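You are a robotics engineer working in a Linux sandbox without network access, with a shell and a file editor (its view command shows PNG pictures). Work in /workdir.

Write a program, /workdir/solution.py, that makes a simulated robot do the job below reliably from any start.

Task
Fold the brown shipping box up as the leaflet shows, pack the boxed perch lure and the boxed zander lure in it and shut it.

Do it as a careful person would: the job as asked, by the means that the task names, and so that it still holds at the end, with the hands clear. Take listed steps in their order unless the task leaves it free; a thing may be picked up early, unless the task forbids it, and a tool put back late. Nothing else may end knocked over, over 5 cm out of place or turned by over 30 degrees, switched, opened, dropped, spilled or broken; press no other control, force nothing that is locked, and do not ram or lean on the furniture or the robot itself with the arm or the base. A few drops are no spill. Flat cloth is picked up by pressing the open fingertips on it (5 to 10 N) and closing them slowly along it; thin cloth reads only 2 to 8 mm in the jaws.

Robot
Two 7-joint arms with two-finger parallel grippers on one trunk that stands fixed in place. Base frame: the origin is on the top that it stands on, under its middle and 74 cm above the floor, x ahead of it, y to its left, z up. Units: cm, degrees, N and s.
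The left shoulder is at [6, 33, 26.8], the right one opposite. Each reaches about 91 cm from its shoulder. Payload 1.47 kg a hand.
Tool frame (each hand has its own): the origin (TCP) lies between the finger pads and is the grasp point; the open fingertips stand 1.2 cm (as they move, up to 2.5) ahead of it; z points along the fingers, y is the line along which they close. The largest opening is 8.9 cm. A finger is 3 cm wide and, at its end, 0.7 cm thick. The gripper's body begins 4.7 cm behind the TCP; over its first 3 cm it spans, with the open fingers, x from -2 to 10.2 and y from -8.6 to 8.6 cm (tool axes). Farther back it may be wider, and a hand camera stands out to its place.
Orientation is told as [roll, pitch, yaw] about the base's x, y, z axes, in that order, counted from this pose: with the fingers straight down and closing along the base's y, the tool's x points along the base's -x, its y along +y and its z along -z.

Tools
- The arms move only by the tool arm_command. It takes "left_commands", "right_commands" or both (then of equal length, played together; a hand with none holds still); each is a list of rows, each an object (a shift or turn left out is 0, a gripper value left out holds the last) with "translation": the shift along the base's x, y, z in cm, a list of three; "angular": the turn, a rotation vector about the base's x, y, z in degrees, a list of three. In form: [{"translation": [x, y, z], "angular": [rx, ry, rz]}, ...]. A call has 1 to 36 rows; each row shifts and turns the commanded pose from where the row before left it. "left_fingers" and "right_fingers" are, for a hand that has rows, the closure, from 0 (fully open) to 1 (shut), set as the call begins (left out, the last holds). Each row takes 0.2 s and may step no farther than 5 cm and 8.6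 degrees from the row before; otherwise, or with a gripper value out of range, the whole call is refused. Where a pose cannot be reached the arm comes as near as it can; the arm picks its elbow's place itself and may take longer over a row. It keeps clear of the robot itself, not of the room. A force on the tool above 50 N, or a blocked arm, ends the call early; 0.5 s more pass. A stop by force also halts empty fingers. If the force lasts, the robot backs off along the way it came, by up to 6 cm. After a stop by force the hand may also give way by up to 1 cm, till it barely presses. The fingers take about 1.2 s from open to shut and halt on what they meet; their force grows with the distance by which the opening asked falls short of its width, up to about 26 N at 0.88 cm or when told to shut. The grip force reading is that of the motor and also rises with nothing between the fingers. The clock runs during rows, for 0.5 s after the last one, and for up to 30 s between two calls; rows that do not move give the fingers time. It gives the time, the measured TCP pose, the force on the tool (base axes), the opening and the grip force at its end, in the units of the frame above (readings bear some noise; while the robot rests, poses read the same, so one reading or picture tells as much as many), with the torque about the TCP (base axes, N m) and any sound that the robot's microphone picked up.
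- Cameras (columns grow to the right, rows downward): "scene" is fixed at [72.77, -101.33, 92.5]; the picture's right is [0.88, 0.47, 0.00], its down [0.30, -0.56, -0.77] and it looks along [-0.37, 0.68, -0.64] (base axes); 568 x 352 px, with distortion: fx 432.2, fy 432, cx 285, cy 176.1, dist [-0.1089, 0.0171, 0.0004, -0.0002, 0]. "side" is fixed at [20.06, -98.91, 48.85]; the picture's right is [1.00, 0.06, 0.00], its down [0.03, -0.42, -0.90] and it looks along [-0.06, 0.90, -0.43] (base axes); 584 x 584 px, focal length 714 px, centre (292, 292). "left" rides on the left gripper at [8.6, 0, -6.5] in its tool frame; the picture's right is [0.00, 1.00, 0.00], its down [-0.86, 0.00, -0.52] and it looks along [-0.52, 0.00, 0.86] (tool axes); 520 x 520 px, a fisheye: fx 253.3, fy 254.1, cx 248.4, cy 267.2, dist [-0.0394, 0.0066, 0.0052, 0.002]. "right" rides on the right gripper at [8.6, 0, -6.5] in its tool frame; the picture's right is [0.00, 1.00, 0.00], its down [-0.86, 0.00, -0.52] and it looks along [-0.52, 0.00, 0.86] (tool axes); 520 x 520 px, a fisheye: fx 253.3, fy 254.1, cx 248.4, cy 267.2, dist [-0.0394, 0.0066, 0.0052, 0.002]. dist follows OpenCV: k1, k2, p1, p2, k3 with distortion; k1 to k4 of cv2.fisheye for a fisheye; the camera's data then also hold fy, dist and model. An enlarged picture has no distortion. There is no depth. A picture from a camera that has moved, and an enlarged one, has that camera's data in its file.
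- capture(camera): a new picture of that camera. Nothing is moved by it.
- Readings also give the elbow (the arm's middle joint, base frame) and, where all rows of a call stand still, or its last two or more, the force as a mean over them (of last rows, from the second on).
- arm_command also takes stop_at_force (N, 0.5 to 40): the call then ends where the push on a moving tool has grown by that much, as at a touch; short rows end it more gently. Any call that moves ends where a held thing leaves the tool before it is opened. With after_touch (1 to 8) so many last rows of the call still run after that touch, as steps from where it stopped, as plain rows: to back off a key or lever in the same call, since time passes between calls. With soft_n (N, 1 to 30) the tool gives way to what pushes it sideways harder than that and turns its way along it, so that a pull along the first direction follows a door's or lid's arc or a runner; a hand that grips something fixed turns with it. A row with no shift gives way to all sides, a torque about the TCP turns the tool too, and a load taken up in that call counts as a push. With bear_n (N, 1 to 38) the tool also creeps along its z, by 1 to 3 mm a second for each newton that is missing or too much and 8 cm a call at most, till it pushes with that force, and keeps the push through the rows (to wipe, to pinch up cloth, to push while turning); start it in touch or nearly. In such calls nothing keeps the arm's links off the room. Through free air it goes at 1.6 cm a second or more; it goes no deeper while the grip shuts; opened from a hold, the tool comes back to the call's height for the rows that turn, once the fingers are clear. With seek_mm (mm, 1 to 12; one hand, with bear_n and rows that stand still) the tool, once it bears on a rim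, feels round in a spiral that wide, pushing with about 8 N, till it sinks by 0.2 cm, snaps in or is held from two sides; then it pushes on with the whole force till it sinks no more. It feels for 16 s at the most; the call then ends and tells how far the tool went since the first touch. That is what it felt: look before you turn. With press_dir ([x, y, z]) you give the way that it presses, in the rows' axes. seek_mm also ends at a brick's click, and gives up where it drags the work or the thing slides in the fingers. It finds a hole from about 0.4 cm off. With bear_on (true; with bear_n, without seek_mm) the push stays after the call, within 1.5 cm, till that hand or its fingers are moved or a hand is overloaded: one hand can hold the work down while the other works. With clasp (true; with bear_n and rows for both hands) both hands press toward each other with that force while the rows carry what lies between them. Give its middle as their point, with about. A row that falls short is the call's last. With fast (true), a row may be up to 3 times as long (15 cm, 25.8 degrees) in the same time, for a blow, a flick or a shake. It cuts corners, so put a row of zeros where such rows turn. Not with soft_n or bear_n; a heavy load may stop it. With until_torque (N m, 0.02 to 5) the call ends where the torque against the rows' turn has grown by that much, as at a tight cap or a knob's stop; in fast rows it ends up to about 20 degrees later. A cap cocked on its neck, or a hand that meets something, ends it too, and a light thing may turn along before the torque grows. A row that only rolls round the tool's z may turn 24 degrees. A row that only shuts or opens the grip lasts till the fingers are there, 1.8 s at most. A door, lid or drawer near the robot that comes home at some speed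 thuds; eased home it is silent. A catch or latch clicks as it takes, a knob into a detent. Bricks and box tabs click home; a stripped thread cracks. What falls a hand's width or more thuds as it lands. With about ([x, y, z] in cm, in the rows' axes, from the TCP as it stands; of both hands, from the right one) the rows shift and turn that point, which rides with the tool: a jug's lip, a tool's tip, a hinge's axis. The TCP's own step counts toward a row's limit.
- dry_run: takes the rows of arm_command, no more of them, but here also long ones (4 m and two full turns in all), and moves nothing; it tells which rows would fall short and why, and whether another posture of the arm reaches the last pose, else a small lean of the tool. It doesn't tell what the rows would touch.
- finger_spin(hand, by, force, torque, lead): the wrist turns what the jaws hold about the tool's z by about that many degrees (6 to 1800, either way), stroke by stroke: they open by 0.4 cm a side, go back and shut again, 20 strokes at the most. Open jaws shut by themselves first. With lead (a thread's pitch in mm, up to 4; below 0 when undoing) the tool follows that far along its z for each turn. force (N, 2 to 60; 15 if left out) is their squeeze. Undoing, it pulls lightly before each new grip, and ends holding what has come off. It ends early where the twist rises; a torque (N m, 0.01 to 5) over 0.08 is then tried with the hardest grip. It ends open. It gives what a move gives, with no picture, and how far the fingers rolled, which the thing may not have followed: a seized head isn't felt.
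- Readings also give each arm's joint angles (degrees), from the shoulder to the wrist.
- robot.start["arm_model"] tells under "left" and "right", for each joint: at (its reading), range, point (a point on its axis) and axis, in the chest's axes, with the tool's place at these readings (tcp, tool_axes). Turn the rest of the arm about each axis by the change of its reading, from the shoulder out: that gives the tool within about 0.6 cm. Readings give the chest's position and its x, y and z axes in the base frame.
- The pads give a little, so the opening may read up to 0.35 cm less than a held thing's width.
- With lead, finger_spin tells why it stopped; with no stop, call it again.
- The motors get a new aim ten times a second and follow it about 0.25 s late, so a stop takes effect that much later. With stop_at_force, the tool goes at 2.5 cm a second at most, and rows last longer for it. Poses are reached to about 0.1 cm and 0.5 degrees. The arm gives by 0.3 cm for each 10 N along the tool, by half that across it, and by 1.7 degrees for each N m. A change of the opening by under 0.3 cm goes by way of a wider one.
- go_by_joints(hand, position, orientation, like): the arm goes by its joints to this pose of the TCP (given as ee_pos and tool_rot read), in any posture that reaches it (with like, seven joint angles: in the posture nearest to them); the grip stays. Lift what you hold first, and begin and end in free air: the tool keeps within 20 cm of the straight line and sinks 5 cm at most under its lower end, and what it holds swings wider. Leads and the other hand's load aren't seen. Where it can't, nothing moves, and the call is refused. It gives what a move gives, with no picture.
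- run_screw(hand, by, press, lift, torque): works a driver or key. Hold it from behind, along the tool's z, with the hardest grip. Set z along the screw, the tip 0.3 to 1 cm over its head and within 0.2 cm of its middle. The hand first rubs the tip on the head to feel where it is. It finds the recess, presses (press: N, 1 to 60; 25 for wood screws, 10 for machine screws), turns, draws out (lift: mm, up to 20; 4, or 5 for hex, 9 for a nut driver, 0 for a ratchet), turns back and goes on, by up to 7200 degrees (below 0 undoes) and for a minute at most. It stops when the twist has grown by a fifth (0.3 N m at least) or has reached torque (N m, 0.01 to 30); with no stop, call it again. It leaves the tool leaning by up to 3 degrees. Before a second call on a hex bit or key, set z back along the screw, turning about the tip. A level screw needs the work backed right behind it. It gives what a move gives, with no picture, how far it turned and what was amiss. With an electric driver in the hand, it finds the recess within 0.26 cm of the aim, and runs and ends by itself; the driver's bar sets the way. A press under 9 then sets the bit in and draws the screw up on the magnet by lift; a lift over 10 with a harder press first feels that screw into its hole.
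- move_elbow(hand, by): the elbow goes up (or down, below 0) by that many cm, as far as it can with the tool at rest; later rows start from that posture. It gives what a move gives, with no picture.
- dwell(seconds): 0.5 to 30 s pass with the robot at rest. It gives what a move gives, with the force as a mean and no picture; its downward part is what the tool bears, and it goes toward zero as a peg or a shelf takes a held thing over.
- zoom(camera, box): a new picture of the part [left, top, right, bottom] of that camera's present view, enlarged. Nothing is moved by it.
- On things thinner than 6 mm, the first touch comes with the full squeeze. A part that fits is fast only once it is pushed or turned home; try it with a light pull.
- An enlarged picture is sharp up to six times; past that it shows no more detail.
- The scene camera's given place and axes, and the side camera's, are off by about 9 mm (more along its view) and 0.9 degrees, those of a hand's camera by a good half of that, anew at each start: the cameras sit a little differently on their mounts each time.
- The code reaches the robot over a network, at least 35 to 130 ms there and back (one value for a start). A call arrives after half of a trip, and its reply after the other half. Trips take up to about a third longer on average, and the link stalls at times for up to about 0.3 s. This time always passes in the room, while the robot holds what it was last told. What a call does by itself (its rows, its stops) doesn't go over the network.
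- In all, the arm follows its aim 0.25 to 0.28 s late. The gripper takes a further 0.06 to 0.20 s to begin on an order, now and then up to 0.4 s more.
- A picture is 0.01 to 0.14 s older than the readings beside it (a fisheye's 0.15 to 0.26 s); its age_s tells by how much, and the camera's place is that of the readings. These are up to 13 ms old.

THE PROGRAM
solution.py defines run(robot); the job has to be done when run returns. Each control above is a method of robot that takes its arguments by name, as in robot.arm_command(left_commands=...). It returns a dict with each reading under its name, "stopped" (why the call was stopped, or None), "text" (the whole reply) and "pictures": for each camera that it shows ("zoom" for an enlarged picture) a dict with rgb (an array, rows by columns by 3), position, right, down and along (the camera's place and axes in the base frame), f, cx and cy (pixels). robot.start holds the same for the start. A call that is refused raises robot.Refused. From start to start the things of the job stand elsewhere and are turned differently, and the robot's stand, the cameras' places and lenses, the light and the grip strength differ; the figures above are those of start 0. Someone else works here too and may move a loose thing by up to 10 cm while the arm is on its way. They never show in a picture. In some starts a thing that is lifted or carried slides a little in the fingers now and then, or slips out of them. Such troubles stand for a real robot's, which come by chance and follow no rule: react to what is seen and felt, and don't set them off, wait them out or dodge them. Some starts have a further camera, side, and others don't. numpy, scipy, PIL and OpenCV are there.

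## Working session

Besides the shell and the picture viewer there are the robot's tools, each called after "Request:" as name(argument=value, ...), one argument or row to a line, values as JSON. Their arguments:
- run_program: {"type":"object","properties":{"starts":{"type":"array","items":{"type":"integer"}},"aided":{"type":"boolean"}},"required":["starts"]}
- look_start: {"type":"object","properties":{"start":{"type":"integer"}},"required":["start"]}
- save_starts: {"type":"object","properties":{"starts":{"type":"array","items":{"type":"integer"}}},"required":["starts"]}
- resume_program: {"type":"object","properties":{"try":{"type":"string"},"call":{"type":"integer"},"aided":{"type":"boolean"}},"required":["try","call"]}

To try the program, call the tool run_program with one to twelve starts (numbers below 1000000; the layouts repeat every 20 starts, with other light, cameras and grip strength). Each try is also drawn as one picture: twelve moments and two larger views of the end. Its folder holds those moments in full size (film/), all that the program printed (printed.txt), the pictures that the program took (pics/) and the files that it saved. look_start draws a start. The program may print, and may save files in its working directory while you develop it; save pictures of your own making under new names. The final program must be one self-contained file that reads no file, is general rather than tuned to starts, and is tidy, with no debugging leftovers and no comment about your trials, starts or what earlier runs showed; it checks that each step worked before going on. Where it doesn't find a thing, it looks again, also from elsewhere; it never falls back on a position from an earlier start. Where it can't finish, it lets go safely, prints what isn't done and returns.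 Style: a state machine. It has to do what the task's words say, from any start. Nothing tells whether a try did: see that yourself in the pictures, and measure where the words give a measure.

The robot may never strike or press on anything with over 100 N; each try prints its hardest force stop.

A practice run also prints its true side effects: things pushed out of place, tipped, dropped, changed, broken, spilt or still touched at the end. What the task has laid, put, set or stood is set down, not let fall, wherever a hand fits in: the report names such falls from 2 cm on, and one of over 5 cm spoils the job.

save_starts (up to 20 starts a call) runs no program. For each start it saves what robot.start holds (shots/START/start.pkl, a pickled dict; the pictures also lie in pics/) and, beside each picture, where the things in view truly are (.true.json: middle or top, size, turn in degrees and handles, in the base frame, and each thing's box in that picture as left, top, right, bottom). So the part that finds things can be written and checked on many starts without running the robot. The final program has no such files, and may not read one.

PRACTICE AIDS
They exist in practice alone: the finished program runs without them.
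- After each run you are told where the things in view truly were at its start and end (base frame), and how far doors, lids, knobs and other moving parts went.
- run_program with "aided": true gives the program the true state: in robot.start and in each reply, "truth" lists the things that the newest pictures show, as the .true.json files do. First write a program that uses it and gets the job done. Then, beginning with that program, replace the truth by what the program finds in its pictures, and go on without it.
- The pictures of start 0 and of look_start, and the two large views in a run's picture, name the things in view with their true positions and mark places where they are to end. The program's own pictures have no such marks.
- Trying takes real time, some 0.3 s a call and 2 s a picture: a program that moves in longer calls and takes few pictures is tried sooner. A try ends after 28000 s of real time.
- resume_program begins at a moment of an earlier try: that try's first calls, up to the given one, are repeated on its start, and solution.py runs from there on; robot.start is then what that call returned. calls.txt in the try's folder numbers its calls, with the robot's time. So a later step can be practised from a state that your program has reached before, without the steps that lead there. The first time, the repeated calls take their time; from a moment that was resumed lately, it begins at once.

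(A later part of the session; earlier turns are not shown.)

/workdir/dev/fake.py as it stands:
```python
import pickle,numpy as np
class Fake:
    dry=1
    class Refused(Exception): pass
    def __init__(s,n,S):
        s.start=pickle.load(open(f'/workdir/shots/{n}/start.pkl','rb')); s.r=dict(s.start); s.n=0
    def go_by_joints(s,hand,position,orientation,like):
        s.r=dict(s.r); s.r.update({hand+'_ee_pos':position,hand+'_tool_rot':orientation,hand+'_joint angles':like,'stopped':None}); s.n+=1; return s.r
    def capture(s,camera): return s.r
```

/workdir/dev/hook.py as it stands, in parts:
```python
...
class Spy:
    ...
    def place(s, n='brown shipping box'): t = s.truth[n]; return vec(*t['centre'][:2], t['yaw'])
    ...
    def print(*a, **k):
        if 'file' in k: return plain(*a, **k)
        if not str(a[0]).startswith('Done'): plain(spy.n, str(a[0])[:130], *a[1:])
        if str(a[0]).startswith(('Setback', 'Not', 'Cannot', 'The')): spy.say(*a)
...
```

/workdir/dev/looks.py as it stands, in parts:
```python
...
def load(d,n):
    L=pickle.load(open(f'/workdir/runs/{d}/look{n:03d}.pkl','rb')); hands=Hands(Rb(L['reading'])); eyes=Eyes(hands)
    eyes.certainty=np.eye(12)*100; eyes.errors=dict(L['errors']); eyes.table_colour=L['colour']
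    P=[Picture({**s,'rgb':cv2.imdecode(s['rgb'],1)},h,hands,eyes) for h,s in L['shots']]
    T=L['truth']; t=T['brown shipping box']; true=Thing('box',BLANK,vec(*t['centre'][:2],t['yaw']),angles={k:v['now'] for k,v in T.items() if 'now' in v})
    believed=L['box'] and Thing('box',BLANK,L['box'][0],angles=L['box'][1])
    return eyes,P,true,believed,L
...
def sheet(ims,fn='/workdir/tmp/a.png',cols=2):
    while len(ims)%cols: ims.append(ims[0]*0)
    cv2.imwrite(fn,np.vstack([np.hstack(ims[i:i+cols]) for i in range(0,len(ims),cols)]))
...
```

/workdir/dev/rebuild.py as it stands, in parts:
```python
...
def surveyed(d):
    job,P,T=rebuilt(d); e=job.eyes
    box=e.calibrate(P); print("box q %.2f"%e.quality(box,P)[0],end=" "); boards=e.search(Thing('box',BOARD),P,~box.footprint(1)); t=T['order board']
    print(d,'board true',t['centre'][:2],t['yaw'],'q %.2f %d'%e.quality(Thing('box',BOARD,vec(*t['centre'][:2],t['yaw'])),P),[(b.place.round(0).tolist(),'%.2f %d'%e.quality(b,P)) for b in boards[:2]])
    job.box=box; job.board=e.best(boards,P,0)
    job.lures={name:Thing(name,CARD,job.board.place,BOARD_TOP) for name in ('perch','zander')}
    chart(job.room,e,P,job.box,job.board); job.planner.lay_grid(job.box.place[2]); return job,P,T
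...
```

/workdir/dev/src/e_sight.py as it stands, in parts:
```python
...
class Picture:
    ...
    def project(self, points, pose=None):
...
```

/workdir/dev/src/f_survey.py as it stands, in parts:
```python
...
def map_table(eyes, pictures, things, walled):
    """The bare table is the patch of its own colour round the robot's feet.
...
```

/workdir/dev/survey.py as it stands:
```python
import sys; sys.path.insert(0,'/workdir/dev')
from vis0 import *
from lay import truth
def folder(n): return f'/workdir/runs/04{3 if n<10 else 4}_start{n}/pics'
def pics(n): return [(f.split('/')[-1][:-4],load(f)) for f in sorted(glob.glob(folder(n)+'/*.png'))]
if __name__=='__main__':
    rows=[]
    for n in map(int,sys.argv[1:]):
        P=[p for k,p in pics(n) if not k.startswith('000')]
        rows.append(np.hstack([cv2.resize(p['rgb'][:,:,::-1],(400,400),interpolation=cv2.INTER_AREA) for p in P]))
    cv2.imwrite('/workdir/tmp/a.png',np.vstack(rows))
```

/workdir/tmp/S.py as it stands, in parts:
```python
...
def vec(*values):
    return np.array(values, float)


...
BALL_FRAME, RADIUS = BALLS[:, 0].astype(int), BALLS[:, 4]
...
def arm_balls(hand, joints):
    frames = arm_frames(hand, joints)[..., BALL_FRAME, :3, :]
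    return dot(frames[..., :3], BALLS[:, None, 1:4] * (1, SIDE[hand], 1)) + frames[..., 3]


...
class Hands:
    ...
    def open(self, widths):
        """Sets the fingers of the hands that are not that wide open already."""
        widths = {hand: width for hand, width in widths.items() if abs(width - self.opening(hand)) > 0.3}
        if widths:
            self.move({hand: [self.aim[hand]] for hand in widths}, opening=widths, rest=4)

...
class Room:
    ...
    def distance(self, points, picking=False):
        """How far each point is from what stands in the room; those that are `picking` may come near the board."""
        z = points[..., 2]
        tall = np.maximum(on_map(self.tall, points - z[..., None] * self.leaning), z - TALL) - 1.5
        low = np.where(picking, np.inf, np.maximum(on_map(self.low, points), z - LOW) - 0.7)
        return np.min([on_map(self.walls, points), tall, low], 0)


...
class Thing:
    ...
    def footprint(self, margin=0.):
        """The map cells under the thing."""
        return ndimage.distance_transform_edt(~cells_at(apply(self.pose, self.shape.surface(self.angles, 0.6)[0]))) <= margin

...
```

```bash
cd /workdir/dev; cat src/g_recipes.py
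```

```text
# ---------------------------------------------------------------- how each step is done
# A recipe tells a crew its poses in the axes of the thing worked on. It is rehearsed first and then played.

WORKER, HELPER = 'worker', 'helper'
WALL = 6.1
GRIP_DEPTH = 1.4
DRAG_SHARE = 0.7

# Grips on a lure's case: (cm off its middle, slant along it). Only the first lets the fingers pass between the back ears.
GRIPS = [(0, 0), (0, -18), (-4.5, 0), (-4.5, -18), (0, 15), (4.5, 0), (-4.5, -30)]


def backed(pose, distance=12):
    return pose @ shift(-distance * Z)


def beside(hinge, out, tilt=0):
    """Poses of an upright finger with a corner of its tip `r` out from a hinge and `z` above the table."""
    return lambda r, z, lean=0, corner=-1: finger(hinge + r * out + z * Z, out, lean, corner, tilt)


def on_panel(angle, reach):
    """Where the underside of a folded panel is, `reach` from its hinge: (out, up)."""
    c, s = cos_sin(angle)
    return reach * c + 0.15 * s, 0.15 + reach * s - 0.15 * c


def holding(x, y, camera, lean=np.zeros(3)):
    """A finger that holds the card down at (x, y); `lean` is a level vector as long as the hand's angle from upright."""
    point = vec(x, y, 0.3)
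    return turn(np.cross(Z, unit(lean)), length(lean), point) @ finger(point, camera)


def lift_by_edge(crew, at, out, width, start, end, preload, tighten):
    """Presses a fingertip against a panel's edge and takes it up along its arc, from `start` to `end` degrees."""
    r, rise = width * vec(*cos_sin(max(start, 0)))
    crew.lower(WORKER, at(r + 0.8, 0.6))
    crew.work(at(r + 0.8, -0.9), step=0.1, stop_at_force=2)
    level = -0.9 + crew.shortfall()[2] + max(rise - 1.5, 0)
    r -= 0.2
    for _ in range(5):
        crew.work(at(r, level - 0.03), step=0.2, rest=2)
        missing = preload - crew.push(out)
        if missing < 1.5:
            break
        r -= np.clip(missing / 25, 0.1, 0.5)
    radius, first = math.hypot(r, rise), math.atan2(rise, r)
    angles = np.degrees(first + np.r_[0.21:2.6:0.21, 2.85:radius:0.33] / radius)
    arc = [on_panel(angle, radius - np.interp(angle, (0, 56, 85), (0, tighten, 0))) for angle in [*angles[angles < end - 1], end]]
    crew.work(*[at(r, level - rise + z) for r, z in arc])


def crease(crew, panel, hinge, out, width, top, force, holder, tilt):
    """Raises a panel and bends it on to `top` degrees; the card springs back by some two fifths of that."""
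    at, start, reach = beside(hinge, out, tilt), crew.angle(panel), 0.7 * width
    crew.begin(at(width + 1.5, 10), backed(holder))
    crew.hold(holder, force)
    if start < 38:
        # The fingertip ends wedged on the cut edge, and has to let go before it can push the panel's face.
        lift_by_edge(crew, at, out, width, start, 85, preload=12, tighten=0.3)
        crew.work(at(1, width + 1.3), at(width + 0.6, width + 1.3), step=0.8)
    crew.lower(WORKER, at(width + 0.6, 0.45 * width))
    arc = [at(*on_panel(angle, reach), 8 * (angle - 90) / (top - 90)) for angle in np.linspace(90, top, 8)]
    crew.work(at(0.6 * width, 0.45 * width), at(0.25 * width, reach), *arc, step=0.6)
    crew.wait(4)
    crew.work(*arc[-2::-1], at(1, reach), at(2.5, 5), at(2.5, 9), at(-1, 13), step=1.5)
    crew.let_up(holder)


def fold_ear(crew, u, v, holder, spin):
    """Sweeps an ear inward, then sets its side upright again."""
    def side(r, z):
        return beside(9.4 * u * X, u * X)(r, z) @ turn(Z, spin)

    def at(x, y, z=0.7):
        return finger(vec(u * x, v * (y + 0.63), z), u * X, tilt=-22 * u * v) @ turn(Z, spin)

    def behind(angle):
        along, inward = on_panel(angle, 4.3)
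        return at(9.55 - inward - PAD, 6.3 + along)

    crew.begin(at(16.5, 9.5, 9), backed(holder))
    crew.hold(holder, 22)
    crew.lower(WORKER, at(16.5, 9.5))
    crew.work(at(12, 10.2), at(10, 10.4), at(8.2, 9.9), at(6.8, 8.6), *map(behind, np.linspace(90, 154, 7)), step=1)
    crew.wait(4)
    crew.work(*map(behind, np.linspace(140, 80, 5)), at(4.5, 8.5, 9), side(2.5, 10), side(2.5, 4), step=1.4)
    crew.work(side(-0.3, 4), step=1, rest=6)
    crew.work(side(2, 4), side(3, 12), step=1.5)
    crew.let_up(holder)


def roll_front(crew, u, holder):
    """Raises the front wall and rolls the inner wall over the ears; let go, the strip springs half way out again."""
    at = beside(vec(u, -6.65, 0), -Y)

    def rolling(angle):
        reach, lean = (np.interp(angle, (0, 45, 90, 120, 150), values) for values in ((4, 3.2, 4.2, 5, 5.75), (0, 0, 30, 27, 13)))
        c, s = cos_sin(angle)
        gap = 0.15 + PAD * abs(cos_sin(lean + angle - 90)[1])
        return at(-0.7 - reach * s + gap * c, 6.25 + reach * c + gap * s, lean, corner=0)

    crew.begin(at(14.3, 10), backed(holder))
    crew.hold(holder, 34)
    lift_by_edge(crew, at, -Y, 12.8, crew.angle('front wall'), 55, preload=11, tighten=0.25)
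    crew.work(at(6.3, 9.8), at(4.5, 9.5), at(3, 10), at(0.1, 10), step=0.6, rest=2)
    crew.work(*map(rolling, np.linspace(0, 150, 21)), step=0.5, angle=4)
    crew.wait(4)
    crew.work(*map(rolling, (135, 120, 105, 90)), at(-1, 13, 10, corner=0), step=1)
    crew.let_up(holder)


def lock_front(crew, u, way, holder):
    """Takes the curled strip between the jaws, stands it up, squeezes it and presses the tabs into their slots."""
    def astride(r, z, lean):
        tip = vec(u, -6.65 - r, z)
        return turn(X, lean, tip) @ finger(tip + 2.25 * Y, way * X, opening=4.5)

    def at(z):
        return finger(vec(u, -6.3, z), way * X)

    r = 2 + WALL * cos_sin(crew.angle('front wall'))[0]
    way_in = [astride(r, 4.3, 42), astride(0.3, 4.3, 42), astride(0.3, 3.6, 28), astride(0.3, 1.5, 0)]
    crew.begin(astride(r, 11, 42), backed(holder), opening=4.5)
    crew.hold(holder, 22)
    crew.lower(WORKER, way_in[0])
    crew.work(*way_in[1:], step=0.4, angle=3)
    crew.work(at(0.7), step=0.3, rest=2)
    try:
        crew.pinch(at(0.7), 0.6, 1.3)
    except Setback:
        # The strip would catch on jaws that rose straight up, and lift the box.
        crew.work(*way_in[::-1], opening=4.5, step=0.4, angle=3)
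        raise
    crew.let_up(holder)
    # Opened under load, the pads draw the inner wall down, so that its tabs dip into the slots.
    crew.work(at(0), step=0.15, rest=2)
    crew.work(at(0), opening=3, rest=4)
    crew.work(at(8))
    crew.work(at(7), opening=0, rest=3)
    crew.work(at(5.8), step=0.15, rest=3)
    crew.work(at(13))


def raise_back(crew, u, holder):
    """Takes the lid by a wing and swings it up with the back wall; the wing pivots a little between the pads."""
    start = max(crew.angle('back wall'), 0)

    def at(angle, back=0):
        pinch = apply(turn(X, angle, vec(0, 6.65, 0.15)), vec((8.97 * u, 18.9, 3.3)))[0]
        return backed(finger(pinch, -Y, 0.75 * angle - 20), back - 1.8)

    crew.begin(at(start, 11), backed(holder), opening=2.6)
    crew.hold(holder, 22)
    crew.lower(WORKER, at(start))
    crew.pinch(at(start), 0.1, 0.8)
    crew.work(*map(at, np.linspace(start, 88, 22)))
    crew.wait(4)
    crew.work(*map(at, np.linspace(88, 52, 8)))
    crew.work(at(52), opening=2.6, rest=3)
    crew.work(at(52, 12))
    crew.let_up(holder)


def shut_lid(crew, tilt):
    """One hand backs the front wall while the other brings the lid over; the first then tucks the flap in and presses."""
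    def front(y, z, lean):
        return finger(vec(0, y, z), -Y, lean, corner=-1, tilt=-0.4 * tilt, opening=3)

    def under(wall, lid, lean, reach=3.8):
        y, z = WALL * vec(*cos_sin(wall)) + on_panel(wall + lid, reach)
        return finger(vec(0, 6.65 + y, z), Y, lean, corner=-1, tilt=tilt)

    def over(lid):
        return under(90, lid, max(28 - 0.4 * lid, 0))

    def on_flap(lid, flap, reach, gap=0):
        y, z = 12.25 * vec(*cos_sin(90 + lid)) + on_panel(90 + lid + flap, reach)
        return front(6.65 + y - gap, WALL + z, 5)

    low, flap = min(crew.angle('back wall'), 45) - 11, crew.angle('flap')
    crew.begin(shift(vec(0, 3, 10)) @ under(low, 0, 42, 14), front(-8.5, 12, 25), opening=0, helper_opening=3)
    crew.lower(HELPER, front(-8, 4.8, 25))
    crew.move({HELPER: [front(-6.85, 4.8, 25)]}, step=0.5)
    crew.work(under(low, 0, 42, 14), under(low + 2, 0, 42, 10.5), step=1.5)
    crew.work(under(45, 0, 42, 10.5), under(55, 0, 42, 9.5), under(65, 0, 42, 7), under(75, 1, 38, 4.5),
              under(83, 2, 33), under(90, 3, 28), step=0.8, rest=2)
    crew.work(*map(over, np.linspace(6, 60, 17)), step=0.3, rest=8)
    crew.move({HELPER: [front(-10, 5.5, 22), front(-10, 11, 12), on_flap(60, flap - 15, 4.2, 1), on_flap(60, flap, 4.2)]},
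              step=1.5, angle=5, rest=2)
    tuck = [(60, 88, 4.1), (60, 98, 3.9), (60, 110, 3.7), (63, 110, 3.5), (66, 109, 3.3), (70, 106, 3), (73, 103, 2.7)]
    crew.move({WORKER: [over(lid) for lid, _, _ in tuck] + [over(77)], HELPER: [on_flap(*each) for each in tuck]}, step=0.2, rest=2)
    crew.move({HELPER: [front(-6.6, 7.6, 8), front(-6.6, 12.5, 8), front(-4.4, 12.5, 8)]}, step=1)
    crew.move({HELPER: [front(-4.4, 9, 8)]}, step=0.4, rest=2)
    crew.work(shift(vec(0, 2, 6)) @ over(77), shift(vec(0, 4, 10)) @ over(77), step=1)
    crew.move({HELPER: [front(-4.4, 6.3, 8)]}, step=0.2)
    crew.wait(4)
    crew.move({HELPER: [front(-4.4, 7.3, 8)]}, step=0.2)
    crew.move({HELPER: [front(-6, 16, 8)]}, step=1.5)


def case_grip(way, grip):
    """The pose of a hand that grips across a case, with the camera one `way` along it."""
    offset, slant = grip
    return finger(vec(way * offset, 0, CASE[2] - GRIP_DEPTH + abs(slant) / 55), way * X, slant, opening=CASE[1])


def pick_case(crew, way, grip):
    pose = case_grip(way, grip)
    crew.begin(shift(9 * Z) @ pose, opening=6.8)
    crew.lower(WORKER, pose)
    crew.pinch(pose, CASE[1] - 0.6, CASE[1] + 0.6)
    crew.work(shift(6 * Z) @ pose, step=1)


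def put_case(crew, way, edge=CASE[1] / 2, lean=0, ahead=0, grip=GRIPS[0], slid=0):
    """Sets a case down on its back edge, the hand leaning clear of the front wall or of the case before it.

    It comes down `ahead` of its place, to miss the nearer wall.
    """
    def at(y, z, lean=lean):
        return shift(vec(-slid, y, z)) @ turn(X, -lean) @ shift(-CASE[1] / 2 * Y) @ case_grip(way, grip)

    crew.begin(at(edge - ahead, 9, 0))
    crew.work(at(edge - ahead, 7.5), angle=4)
    crew.lower(WORKER, at(edge - ahead, 4))
    crew.work(at(edge - ahead, 1.4), at(edge, 0.9), at(edge, -0.5), step=0.15, stop_at_force=2)
    down = shift(crew.shortfall()) @ at(edge, -0.5)
    crew.work(down, opening=CASE[1] + 0.8, rest=4)
    crew.work(backed(down, 3), step=0.5)
    crew.work(backed(down, 8), at(edge, 14, 0))


def either_way(recipe, **details):
    return [partial(recipe, way=way, **details) for way in (1, -1)]


def slide_box(crew, grip, way):
    """Takes the box by a raised wall and slides it over the table through the poses of `way`."""
    crew.begin(backed(grip, 9), opening=3.6)
    crew.lower(WORKER, grip)
    crew.pinch(grip, 0.1, 1.3)
    crew.work(*way @ grip, step=1.6, angle=6, rest=2)
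    crew.work(way[-1] @ grip, opening=3.6, rest=3)
    crew.work(way[-1] @ backed(grip, 11))


def drag_blank(crew, press, offset):
    """Draws the flat blank along under a fingertip, which gains on it as it goes."""
    end = shift(offset / DRAG_SHARE) @ press
    crew.begin(backed(press))
    crew.lower(WORKER, backed(press, 0.9))
    crew.land(WORKER, press, 8)
    crew.stands_on(end)
    crew.work(end, step=0.6, bear_n=8)
    crew.work(backed(end, 16))


def stand_by(crew, pose, helper=None):
    crew.begin(*[pose, helper][:1 + (helper is not None)], opening=WIDEST, helper_opening=WIDEST)


@dataclass
class Step:
    """A step, the recipes that can do it and the angles that it should leave.

    It is done when the angles are within `limits` and its `sound` was heard; `states` are the angles that a try may leave.
    """
    name: str
    recipes: list
    leaves: dict = field(default_factory=dict)
    limits: dict = field(default_factory=dict)
    states: list = ()
    sound: str = ''
    lure: str = None
    hands: tuple = tuple(SIDE)


def swept(panel, low=0, step=5):
    return [{panel: angle} for angle in range(low, 111, step)]


def sideways_creases(u, y, **details):
    """Ways to crease a panel at the box's side, with the hands leaning apart or alike to suit where the arms come from."""
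    ways = [(holding(-5 * u, y, -u * X, -10 * u * X), 0)]
    for v in (1, -1):
        ways += [(holding(-2.5 * u, y, -v * Y, 14 * v * Y), 15 * u * v), (holding(-4.2 * u, y, -v * Y, -14 * v * Y), 15 * u * v),
                 (holding(-4.2 * u, y, -v * Y, 14 * v * Y), 0)]
    return [partial(crease, out=u * X, holder=holder, tilt=tilt, **details) for holder, tilt in ways]


def side_step(side, u):
    panel = f'{side} side'
    recipes = sideways_creases(u, 0, panel=panel, hinge=9.4 * u * X, width=WALL, top=158, force=22)
    return Step(f'raise the {panel}', recipes, {panel: 88, **{f'{side} {end} ear': -24 for end in ALONG}}, {panel: (78, 110)}, swept(panel))


def ear_step(side, end):
    panel, u, v = f'{side} {end} ear', ACROSS[side], ALONG[end]
    ways = [(holding(-5 * u, 0, -u * X, -10 * u * X), 0), (holding(-5.3 * u, -1.3 * v, -u * X, vec(-2 * u, 12 * v, 0)), 0),
            (holding(-3 * u, -10.5 * v, v * Y), 180), (holding(3 * u, -10.5 * v, -v * Y, -14 * v * Y), 180)]
    recipes = [partial(fold_ear, u=u, v=v, holder=holder, spin=spin) for holder, spin in ways]
    return Step(f'fold the {panel} in', recipes, {panel: 87}, {panel: (75, 110)}, swept(panel, -30))


def strip(wall, curl):
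    return {'front wall': wall, 'wall top': curl, 'inner wall': curl}


LOCKED = {'front wall': 90, 'wall top': 82, 'inner wall': 98}
STRIP_STATES = [LOCKED, strip(88, 75), *(strip(wall, curl) for wall in range(0, 78, 7) for curl in range(0, 61, 12))]


def roll_step():
    recipes = [partial(roll_front, u=u, holder=holder) for u in (1, -1)
               for holder in (holding(-1.5 * u, 3.2, Y, vec(-8 * u, 12, 0)), holding(-u, 4, -u * X, 20 * Y))]
    return Step('roll the front wall over', recipes, strip(45, 50), {'inner wall': (30, 125)}, STRIP_STATES)


def lock_step():
    recipes = [partial(lock_front, u=2.5 * u, way=way, holder=holder) for u in (1, -1) for way in (1, -1)
               for holder in (holding(-u, 4.6, -u * X, 22 * Y), holding(-3 * u, 3, Y, vec(-6 * u, 10, 0)))]
    return Step('lock the front wall', recipes, LOCKED, {'front wall': (80, 100), 'inner wall': (80, 125)}, STRIP_STATES, 'click')


def wing_step(side, u):
    panel = f'{side} wing'
    recipes = sideways_creases(u, 20, panel=panel, hinge=vec(8.97 * u, 20.85, 0), width=5.28, top=162, force=26)
    return Step(f'crease the {panel}', recipes, {panel: 92}, {panel: (80, 115)}, swept(panel))


def flap_step():
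    recipes = [partial(crease, panel='flap', hinge=vec(-2 * u, 25.05, 0), out=Y, width=5.25, top=138, force=30, holder=holder, tilt=0)
               for u in (1, -1) for holder in (holding(0.5 * u, 16.5, u * X, -18 * Y), holding(0, 16.5, -Y, -22 * Y))]
    return Step('crease the flap', recipes, {'flap': 77}, {'flap': (60, 115)}, swept('flap'))


def back_step():
    recipes = [partial(raise_back, u=u, holder=holder) for u in (1, -1)
               for holder in (holding(-3 * u, -2, -Y, vec(-6 * u, -6, 0)), holding(-3 * u, -2.3, Y, -12 * Y))]
    return Step('raise the back wall', recipes, {'back wall': 39}, {'back wall': (28, 110)}, swept('back wall', step=3))


def pack_step(lure, **place):
    return Step(f'pack the {lure} lure', either_way(put_case, **place), lure=lure)


def shut_step():
    leaves = {'back wall': 89, 'lid': 91, 'flap': 88}
    states = [{'back wall': wall, 'lid': lid, 'flap': 80} for wall in range(34, 95, 5) for lid in range(0, 85, 6)]
    return Step('shut the lid', [partial(shut_lid, tilt=tilt) for tilt in (0, 20, -20)], leaves,
                {'lid': (84, 100), 'back wall': (80, 98)}, [leaves, *states])


def stages():
    """The job's stages in their order; the steps within a stage may come in any order."""
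    return [[side_step(side, u) for side, u in ACROSS.items()],
            [ear_step(side, end) for side in ACROSS for end in ALONG],
            [roll_step()],
            [lock_step()],
            [*(wing_step(side, u) for side, u in ACROSS.items()), flap_step()],
            [back_step()],
            [pack_step('perch', edge=-0.4, lean=20, ahead=-0.6)],
            [pack_step('zander', edge=5.5, lean=15, ahead=0.4)],
            [shut_step()]]
```

```bash
cd /workdir/runs/067_start50; ls film pics | head -40; sed -n 450,460p calls.txt | cut -c1-200; cd /workdir/dev; cat looks.py; cat dry.py; cat mkroom.py
```

```text
film:
00_0s.png
01_46s.png
02_113s.png
03_160s.png
04_223s.png
05_310s.png
06_495s.png
07_696s.png
08_863s.png
09_1009s.png
10_1243s.png
11_1411s.png

pics:
000_left.json
000_left.png
000_right.json
000_right.png
000_scene.json
000_scene.png
000_side.json
000_side.png
005_left.json
005_left.png
006_right.json
006_right.png
011_left.json
011_left.png
013_right.json
013_right.png
022_left.json
022_left.png
023_right.json
023_right.png
033_left.json
033_left.png
034_right.json
034_right.png
039_left.json
450 931.3 s capture
451 932.5 s arm_command
452 936.9 s arm_command
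453 939.4 s arm_command
454 941.6 s arm_command
455 943.7 s arm_command
456 946.4 s arm_command
457 947.5 s dwell
458 949.5 s arm_command
459 950.8 s arm_command
460 951.9 s dwell
import os; os.environ['OMP_NUM_THREADS']=os.environ['OPENBLAS_NUM_THREADS']='1'
from offline import *
import re
np.set_printoptions(precision=1,suppress=True,linewidth=200)
class Rb:
    def __init__(s,r): s.start=r
def load(d,n):
    L=pickle.load(open(f'/workdir/runs/{d}/look{n:03d}.pkl','rb')); hands=Hands(Rb(L['reading'])); eyes=Eyes(hands)
    eyes.certainty=np.eye(12)*100; eyes.errors=dict(L['errors']); eyes.table_colour=L['colour']
    P=[Picture({**s,'rgb':cv2.imdecode(s['rgb'],1)},h,hands,eyes) for h,s in L['shots']]
    T=L['truth']; t=T['brown shipping box']; true=Thing('box',BLANK,vec(*t['centre'][:2],t['yaw']),angles={k:v['now'] for k,v in T.items() if 'now' in v})
    believed=L['box'] and Thing('box',BLANK,L['box'][0],angles=L['box'][1])
    return eyes,P,true,believed,L
def inspections(pat):
    for f in sorted(glob.glob(f'/workdir/runs/{pat}/log.txt')):
        lines=open(f).read().split('\n')
        for a,b in zip(lines,lines[1:]):
            if ' measure ' in b and ' look' in a: yield f.split('/')[-2],int(re.search(r'look(\d+)',a)[1]),b.split('measure')[1]
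def sheet(ims,fn='/workdir/tmp/a.png',cols=2):
    while len(ims)%cols: ims.append(ims[0]*0)
    cv2.imwrite(fn,np.vstack([np.hstack(ims[i:i+cols]) for i in range(0,len(ims),cols)]))
if __name__=='__main__':
    for d,n,m in inspections('05[34]*'):
        v=re.findall(r'(-?\d+)/(-?\d+)',m)
        if any(abs(int(a)-int(b))>7 for a,b in v): print(d,n,m)
"""kinematic dry run of the whole job with oracle eyes"""
import os; os.environ['OMP_NUM_THREADS']=os.environ['OPENBLAS_NUM_THREADS']='1'
from offline import *
np.set_printoptions(precision=1,suppress=True,linewidth=160)
class Kin:
    class Refused(Exception): pass
    def __init__(s,n):
        s.start=pickle.load(open(f'/workdir/shots/{n}/start.pkl','rb')); s.q={h:vec(*s.start[h+'_joint angles']) for h in SIDE}
        s.cmd={h:tool_pose(h,s.q[h]) for h in SIDE}; s.o={h:8.9 for h in SIDE}; s.f={h:0 for h in SIDE}; s.t=0; s.job=None; s.worst={}; s.start=s.reply(); s.calls=0
    def reply(s,text=''):
        r={'stopped':None,'text':text,'clock':s.t}
        for h in SIDE:
            r[h+'_ee_pos']=position(s.cmd[h]); r[h+'_tool_rot']=Rotation.from_matrix((s.cmd[h]@FINGERS_DOWN)[:3,:3]).as_euler('xyz',degrees=True)
            r[h+'_joint angles']=s.q[h]; r[h+'_opening']=s.o[h]; r[h+'_force']=[0,0,s.f[h]]
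        return r
    def watch(s,together):
        b={h:arm_balls(h,s.q[h]) for h in SIDE}
        v={'mutual':mutual_room(b['left'],b['right'],together)}
        for k,f in(('own',lambda h:own_room(b[h])),('room',lambda h:(s.job.room.distance(b[h],True)-RADIUS)[1:].min()),('joint',lambda h:joint_room(s.q[h]))): v[k]=min(f(h) for h in SIDE)
        for k in v:
            if s.t>15 and v[k]<s.worst.get(k,(9,))[0]: s.worst[k]=(round(float(v[k]),1),s.job.step.name if s.job.step else '-',together)
    def arm_command(s,**k):
        rows={h:k[h+'_commands'] for h in SIDE if h+'_commands' in k}; s.calls+=1
        for h in rows:
            s.f[h]=k.get('bear_n',0)
            if h+'_fingers' in k:
                w=8.9*(1-k[h+'_fingers']); s.o[h]=w if w>0 else {6.8:4.7,4.5:.9,2.6:.3,3.6:.3}.get(round(s.o[h],1),0)
        n=len(next(iter(rows.values()))); assert 0<n<=36
        for i in range(n):
            for h in rows:
                t,a=vec(*rows[h][i]['translation']),vec(*rows[h][i].get('angular',[0,0,0])); assert length(t)<=5 and length(a)<=8.6
                if length(t)+length(a)==0: continue
                s.cmd[h]=moved(s.cmd[h],t,a); q=follow(h,s.q[h][None],[s.cmd[h]])[0,0]
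                if q[0]==180 or joint_room(q+(0,0,0,15*(q[3]<90),0,0,0))<-1.5: print('   SHORT',h,s.q[h],q,t,a,i,n); s.cmd[h]=tool_pose(h,s.q[h]); return s.reply('out of reach')
                s.q[h]=q
            s.t+=max(.2,length(t)/2.5 if 'stop_at_force' in k else 0)
            if i%3==0: s.watch(True)
        s.t+=.7; return s.reply()
    def go_by_joints(s,hand,position,orientation,like):
        pose=shift(vec(*position)); pose[:3,:3]=Rotation.from_euler('xyz',orientation,degrees=True).as_matrix(); s.cmd[hand]=pose@FINGERS_DOWN; s.calls+=1
        q=follow(hand,vec(*like)[None],[s.cmd[hand]])[0,0]; s.t+=1+abs(q-s.q[hand]).max()/60
        for s.q[hand] in np.linspace(s.q[hand],q,12): s.watch(False)
        s.f[hand]=0; return s.reply()
    def dry_run(s,**k): return {'text':''}
    def dwell(s,seconds): s.t+=seconds; s.calls+=1; return s.reply()
ONLY=eval(os.environ.get('ONLY','None'))
def dry(n):
    R=Kin(n); job=R.job=Job(R); M=pickle.load(open(f'/workdir/tmp/room{n}.pkl','rb')); T=survey.truth(n); e=job.eyes; pics=[0]
    def look(*c): R.t+=.5; pics[0]+=len(c) or 2; return []
    def search(thing,P,allowed=True):
        if thing.shape is BOARD: t=T['order board']; return [thing.changed(vec(*t['centre'][:2],t['yaw']))]
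        return [thing.changed(M['box'])]
    def find(thing,P):
        if thing.shape is CARD and thing.place is job.board.place: t=T[f'boxed {thing.name} lure']; return thing.changed(vec(*t['centre'][:2],t['yaw']))
        return thing
    def chart(room,eyes,P,box,board):
        for k in ('off_table','tall','low','walls','leaning'): setattr(room,k,M[k])
    e.look=look; e.search=search; e.calibrate=lambda P:Thing('box',BLANK,M['box'],angles={k:v for stage in stages()[:ONLY[0] if ONLY else 0] for st in stage for k,v in st.leaves.items()}) if not ONLY else Thing('box',BLANK,vec(26,-4,0)*(1,np.sign(T['order board']['centre'][1]),1),angles={k:v for stage in stages()[:ONLY[0]] for st in stage for k,v in st.leaves.items()}); e.fit=lambda t,*a,**k:t; e.measure=lambda t,*a:(t,99); e.find=find; job.hands.heard='click'; e.quality=lambda *a:(1,100); S.chart=chart
    play=job.prepare; t0=time.process_time(); log=[]
    def logged(plan,thing):
        if plan: 
            f=getattr(plan.recipe,'func',plan.recipe).__name__
            log.append((f"{f.split('_')[0].upper()}" if f in('slide_box','drag_blank') else ''.join(w[0] for w in job.step.name.split()[2:]) if f!='pick_case' else 'pick'+str(plan.recipe.keywords['grip']).replace(' ','').replace('(0,0)',''))+':'+plan.hands[0][0]+'!'*int(sum(j[5]<0 for j in plan.joints)))
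        return play(plan,thing)
    job.prepare=logged; rel=job.relocate
    def relocate(*a):
        r=rel(*a); log[-1]+=str(tuple(np.round(wrap(job.box.place)).astype(int).tolist())).replace(' ',''); return r
    job.relocate=relocate
    S.print=lambda *a:None if str(a[0]).startswith('Done') else log.append('<<'+str(a[0])+'>>')
    if ONLY: job.stages=job.stages[ONLY[0]:ONLY[1]]
    aside=job.set_aside
    def set_aside(*a,**k):
        r=aside(*a,**k); log.append('ASIDE'+str(job.lures[job.step.lure].place.round(0).astype(int).tolist())); return r
    job.set_aside=set_aside; way=job.way; e.mottled=lambda *a:True
    def my_way(hand,start,goal,other):
        t=time.process_time(); w=way(hand,start,goal,other)
        if hand==job.carrier and w: q=[start,*w]; log.append('z%.0f/%.1fs'%(max(tool_pose(hand,np.linspace(a,b,12))[:,2,3].max() for a,b in zip(q,q[1:])),time.process_time()-t))
        return w
    job.way=my_way
    job.run()
    print(n,f'cpu {time.process_time()-t0:.0f}s robot {R.t:.0f}s calls {R.calls} pics {pics[0]}',' '.join(log),'\n    ',{k:v for k,v in R.worst.items() if v[0]<-.3},flush=True)
    return job
if __name__=='__main__':
    for n in map(int,sys.argv[1:]): dry(n)
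from rebuild import *
import glob,io,contextlib
seen={}
for d in sorted(os.path.basename(p) for p in glob.glob('/workdir/runs/0[5-9]*') if os.path.exists(p+'/look002.pkl')):
    if 'look2' in open(f'/workdir/runs/{d}/log.txt').read()[:2500] and int(d[:3])>=53 and int(d[:3])!=55: seen[int(d.split('start')[1])%20]=d
for n,d in sorted(seen.items()):
    with contextlib.redirect_stdout(io.StringIO()): job,P,T=surveyed(d)
    M={k:getattr(job.room,k) for k in ('off_table','tall','low','walls','leaning')}; M['box']=job.box.place
    pickle.dump(M,open(f'/workdir/tmp/room{n}.pkl','wb')); print(n,d,job.box.place.round(1))
```

View /workdir/runs/067_start50/film.png

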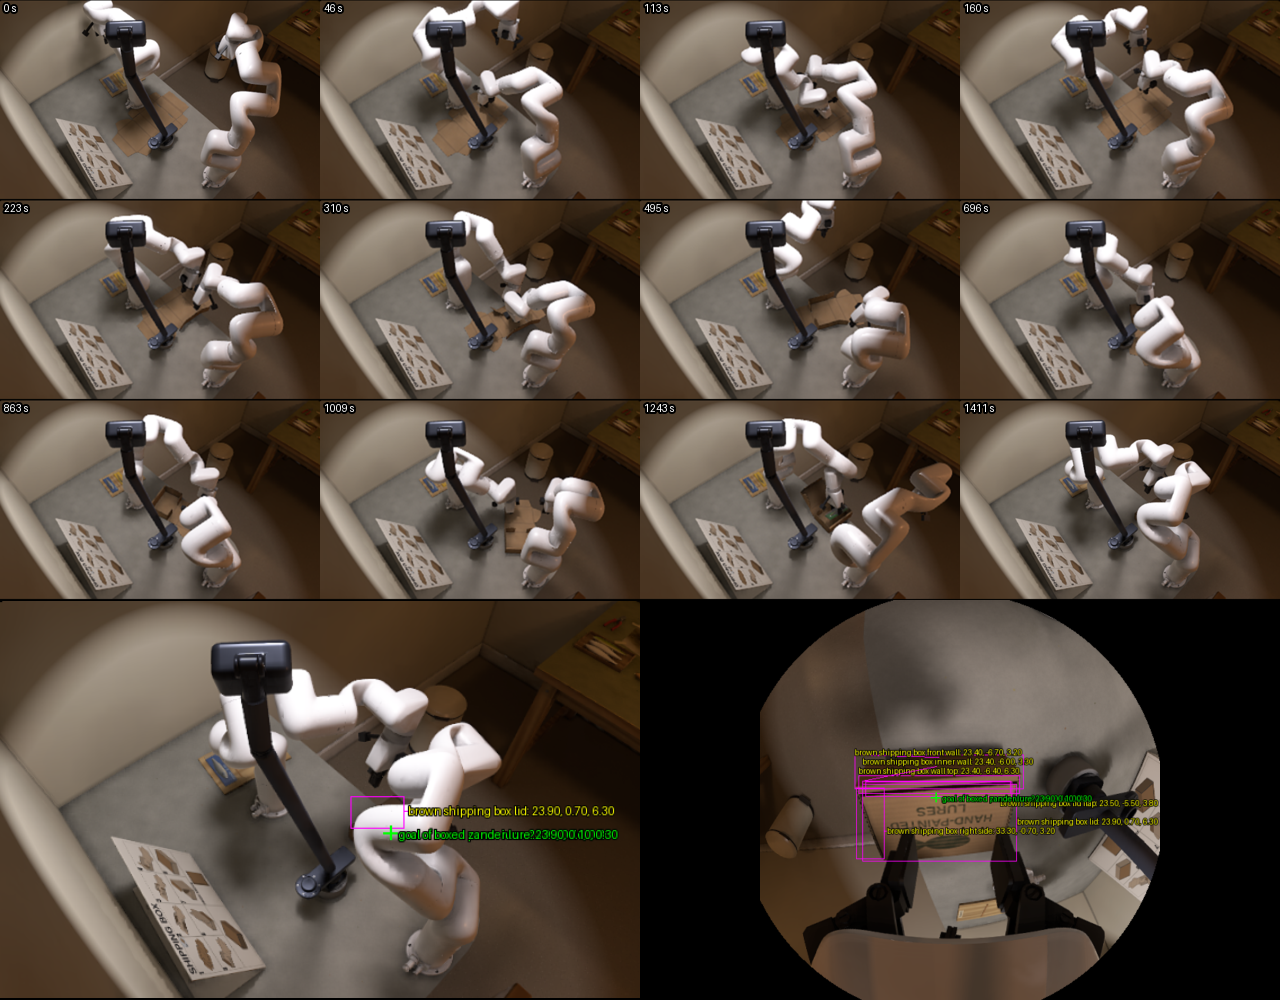

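```bash
cd /workdir/dev; cat rebuild.py offline.py | head -60; cat > t_.py <<'E'
from rebuild import *
import looks
job,P,T=surveyed('067_start50')
room=job.room
for n in (54,55):
    L=pickle.load(open(f'/workdir/runs/067_start50/look{n:03d}.pkl','rb'))
    q=vec(*L['reading']['right_joint angles']); b=arm_balls('right',q)
    print(q, L['reading']['right_elbow'])
    print(np.c_[b,RADIUS,room.distance(b)-RADIUS][:9].round(1))
w=room.walls
for x in range(-30,10,4): print(x, [y for y in range(-70,0) if w[x+45,y+90]>0][:1], [y for y in range(-70,0) if room.off_table[x+45,y+90]<0][:1])
print([k for k in T]); 
E
python3 t_.py 2>&1 | tail -40
```

```text
"""a Job as after the survey of a logged run"""
from looks import *
def rebuilt(d,quiet=True):
    Ls=[pickle.load(open(f'/workdir/runs/{d}/look{n:03d}.pkl','rb')) for n in (1,2)]
    n=int(d.split('start')[1])%20; job=Job(Rb(pickle.load(open(f'/workdir/shots/{n}/start.pkl','rb')))); P=[]
    for L in Ls:
        job.hands.reading=L['reading']; P+=[Picture({**s,'rgb':cv2.imdecode(s['rgb'],1)},h,job.hands,job.eyes) for h,s in L['shots']]
    return job,P,Ls[1]['truth']
def surveyed(d):
    job,P,T=rebuilt(d); e=job.eyes
    box=e.calibrate(P); print("box q %.2f"%e.quality(box,P)[0],end=" "); boards=e.search(Thing('box',BOARD),P,~box.footprint(1)); t=T['order board']
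    print(d,'board true',t['centre'][:2],t['yaw'],'q %.2f %d'%e.quality(Thing('box',BOARD,vec(*t['centre'][:2],t['yaw'])),P),[(b.place.round(0).tolist(),'%.2f %d'%e.quality(b,P)) for b in boards[:2]])
    job.box=box; job.board=e.best(boards,P,0)
    job.lures={name:Thing(name,CARD,job.board.place,BOARD_TOP) for name in ('perch','zander')}
    chart(job.room,e,P,job.box,job.board); job.planner.lay_grid(job.box.place[2]); return job,P,T
if __name__=='__main__':
    ims=[]
    for d in sys.argv[1:]:
        job,P,T=surveyed(d); room=job.room; ev=job.eyes.evidence('box',P,0)
        print('   parking',[len(job.planner.parking(h)) for h in SIDE],room.span)
        im=np.stack([(ev+1)*60+30]*3,-1); im[room.off_table<0,1]+=70; im[room.low<0,0]+=100; im[room.tall<0,2]+=120; im[room.walls<0]*=(1.5,.4,1.5)
        im=cv2.resize(np.clip(im,0,255).astype('u1')[::-1,::-1],None,fx=2,fy=2,interpolation=cv2.INTER_NEAREST); cv2.putText(im,d[-2:],(5,20),0,.7,(255,255,255),2); ims.append(im)
    sheet(ims,cols=4)
import sys,json,glob,pickle,time,importlib,numpy as np,cv2
sys.path.insert(0,'/workdir/dev')
import survey
src='\n\n'.join(open(f).read() for f in sorted(glob.glob('/workdir/dev/src/*.py')))
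open('/workdir/tmp/S.py','w').write(src); sys.path.insert(0,'/workdir/tmp')
import S
from S import *
from fake import Fake
def survey_setup(n):
    """pictures of the survey run with a stand-in for the readings"""
    R=Fake(n,S); hands=Hands(R); room=Room(hands); eyes=Eyes(hands); eyes.errors={h:np.zeros(6) for h in SIDE}
    P=[(k,p) for k,p in survey.pics(n) if not k.startswith('000')]
    out=[]
    for i,(pt,d,lean) in enumerate((((33,19,29),(1,0,0),0),((30,15,29),(-.9,-.44,0),-28))):
        r=dict(R.start)
        for h in SIDE:
            pose=finger(vec(*pt)*(1,SIDE[h],1),unit(vec(*d)*(1,SIDE[h],1)),lean)
            r[h+'_ee_pos']=position(pose); r[h+'_tool_rot']=Rotation.from_matrix((pose@FINGERS_DOWN)[:3,:3]).as_euler('xyz',degrees=True); r[h+'_joint angles']=joints_for(h,pose,35,1)
        hands.reading=r
        for k,p in P[2*i:2*i+2]: out.append(Picture(p,k[4:],hands,eyes))
    eyes.learn_table_colour(out)
    return hands,room,eyes,out
def draw(picture,things,s=1):
    im=np.clip(np.asarray(picture.shot['rgb'])[:,:,::-1]*1.4,0,255).astype('u1'); im[picture.clear==0]//=2; im[picture.clear==0,0]+=60
    im=cv2.resize(im,None,fx=s,fy=s,interpolation=cv2.INTER_CUBIC)
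    for t in things:
        e=Edges(t,picture,0.35); a=e.agreement()
        for p,k,o in zip(e.pixels+e.rim[:,None]*e.normals,a,e.outward):
            cv2.circle(im,tuple(np.round((p+.5)*s-.5).astype(int).tolist()),1,((0,255,0) if o else (255,255,0)) if k>0 else (0,0,255),-1)
    return im
def true_box(T):
    b=T['brown shipping box']; c=vec(*b['centre'][:2]); yaw=b['yaw']; num=den=0
    for name,(u,v) in {'left side':(-12.45,0),'right side':(12.45,0),'inner wall':(0,-16.45),'lid':(0,18.9),'lid flap':(0,27.7)}.items():
        t=T.get('brown shipping box '+name)
        if t and t['centre'][2]<0.3:
            d=vec(*t['centre'][:2])-c; w=u*u+v*v; num+=w*wrap(math.degrees(math.atan2(d[1],d[0])-math.atan2(v,u))-yaw); den+=w
    return vec(*c,yaw+(num/den if den else 0))
box q 0.98 067_start50 board true [9.8, 54.3] 84.0 q 0.83 239 [([10.0, 55.0, 84.0], '0.82 239'), ([20.0, 54.0, 85.0], '0.20 306')]
[  7.8 -53.6  57.8 154.9  46.6  69.1  24.7] [-16.21, -31.56, 46.4]
[[  6.  -33.   26.8   6.5  19.9]
 [  4.9 -25.1  26.8   5.2  23.2]
 [ -3.1 -26.2  32.7   4.8  15.6]
 [ -5.2 -34.5  35.1   5.8  12.2]
 [-14.7 -35.8  42.2   5.5   3.3]
 [-11.9 -35.2  51.8   6.    5.6]
 [-16.6 -31.3  46.1   5.2   1.7]
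 [ -7.2 -25.9  52.2   4.6  11.7]
 [ -7.1 -19.6  46.7   5.5  10.9]]
[ 31.5 -52.4  40.8 159.   34.4  69.5  10.4] [-13.37, -40.99, 47.93]
[[  6.  -33.   26.8   6.5  19.9]
 [  1.8 -26.2  26.8   5.2  20.1]
 [ -4.9 -30.3  32.9   4.8  13.8]
 [ -3.5 -38.8  35.3   5.8   9.8]
 [-11.6 -43.8  42.7   5.5   1.7]
 [ -7.8 -44.3  51.9   6.    2.6]
 [-13.9 -40.7  47.6   5.2   4.3]
 [ -4.8 -34.5  53.4   4.6  13.7]
 [ -6.6 -27.6  49.2   5.5  11.4]]
-30 [] [-51]
-26 [] [-51]
-22 [-50] [-51]
-18 [-50] [-50]
-14 [-50] [-49]
-10 [-65] [-48]
-6 [-65] [-47]
-2 [-65] [-45]
2 [-65] [-44]
6 [-65] [-43]
['brown shipping box', 'boxed perch lure', 'inside', 'boxed zander lure', 'boxed roach lure', 'order board', 'inner wall', 'wall top', 'left front ear', 'front wall', 'right front ear', 'right side', 'left side', 'back wall']
```

```bash
cd /workdir/dev; cat > t_.py <<'E'
from rebuild import *
import looks
job,P,T=surveyed('067_start50')
room=job.room
ims=[]
for p in P:
    im=np.clip(np.asarray(p.shot['rgb'])[:,:,::-1]*1.8,0,255).astype('u1').copy()
    for y,c in ((-40,(0,255,0)),(-45,(0,255,255)),(-50,(0,0,255))):
        pts=np.array([[x,y,0] for x in range(-40,40,2)],float)
        px,ok=p.project(pts)[:2] if hasattr(p,'project') else (None,None)
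        for a,o in zip(px,ok):
            if np.all(np.isfinite(a)) and abs(a).max()<2000: cv2.circle(im,tuple(np.round(a).astype(int).tolist()),1,c,-1)
    ims.append(im)
looks.sheet(ims)
E
grep -n "def \|^class " src/e_sight.py; python3 t_.py 2>&1 | tail
```

```text
13:def robot_blobs(hands, viewer):
31:class Picture:
34:    def __init__(self, shot, hand, hands, eyes):
51:    def pose(self):
55:    def project(self, points, pose=None):
65:    def sample(image, pixels):
69:    def at(self, image, points):
74:    def tint(self, name, tests=None):
81:    def face(self, image, card):
87:    def silhouette(self, thing):
96:def in_sight(thing, points, eye):
107:class Edges:
111:    def __init__(self, thing, picture, reach):
146:    def matches(self):
155:    def agreement(self):
160:def best_places(grid, yaws, points, kinds, maps, count=5):
173:class Eyes:
176:    def __init__(self, hands):
180:    def look(self, *cameras):
184:    def learn_table_colour(self, pictures):
196:    def evidence(self, name, pictures, height, slack=0.):
202:    def fit(self, thing, pictures, free=(), reaches=(1.2, 0.7, 0.4, 0.4), learn=False):
211:        def altered(change):
215:        def marks(change):
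250:    def quality(self, thing, pictures):
256:    def measure(self, thing, pictures, states):
269:    def likeness(thing, pictures):
278:    def find(self, thing, pictures):
292:    def best(self, things, pictures, least=LIKELY):
298:    def mottled(card, pictures):
304:    def calibrate(self, pictures):
311:    def search(self, thing, pictures, allowed=True):
323:    def search_card(self, card, pictures):
338:    def credible(self, card, pictures):
box q 0.98 067_start50 board true [9.8, 54.3] 84.0 q 0.83 239 [([10.0, 55.0, 84.0], '0.82 239'), ([20.0, 54.0, 85.0], '0.20 306')]
```

View /workdir/tmp/a.png

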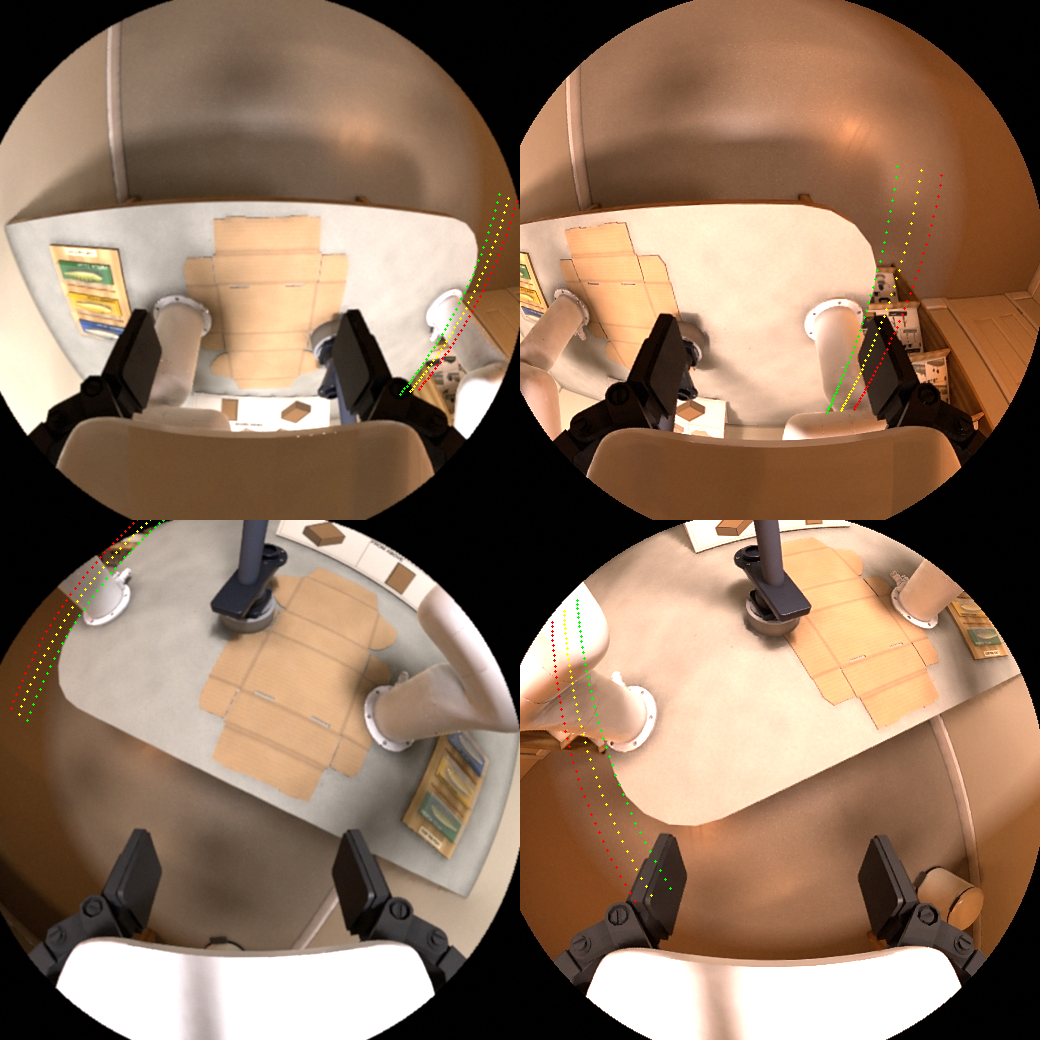

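```bash
cd /workdir/dev; cat > t_.py <<'E'
from rebuild import *
import glob,io,contextlib,sys
ds=sorted((int(d.split('start')[1])%20,d) for d in (os.path.basename(p) for p in glob.glob('/workdir/runs/0[5-9]*') if os.path.exists(p+'/look002.pkl')) if int(d[:3])>=57 and 'look2' in open(f'/workdir/runs/{d}/log.txt').read()[:2500])
ds=ds[int(sys.argv[1])::2]
out={}
for n,d in ds:
    try:
        with contextlib.redirect_stdout(io.StringIO()): job,P,T=surveyed(d)
    except Exception as e: print(d,'ERR',e); continue
    box,board=job.box,job.board
    things, walled = box.footprint(3) | board.footprint(3), np.sign(board.place[1])
    bare=map_table(job.eyes,P,things,walled)
    out[d]=dict(bare=bare,walled=walled,board=board.footprint(),things=things,place=board.place)
pickle.dump(out,open(f'/workdir/tmp/bare{sys.argv[1]}.pkl','wb')); print(len(out))
E
(timeout 550 python3 t_.py 0 & timeout 550 python3 t_.py 1; wait) 2>&1 | tail
```

```text
18
18
```

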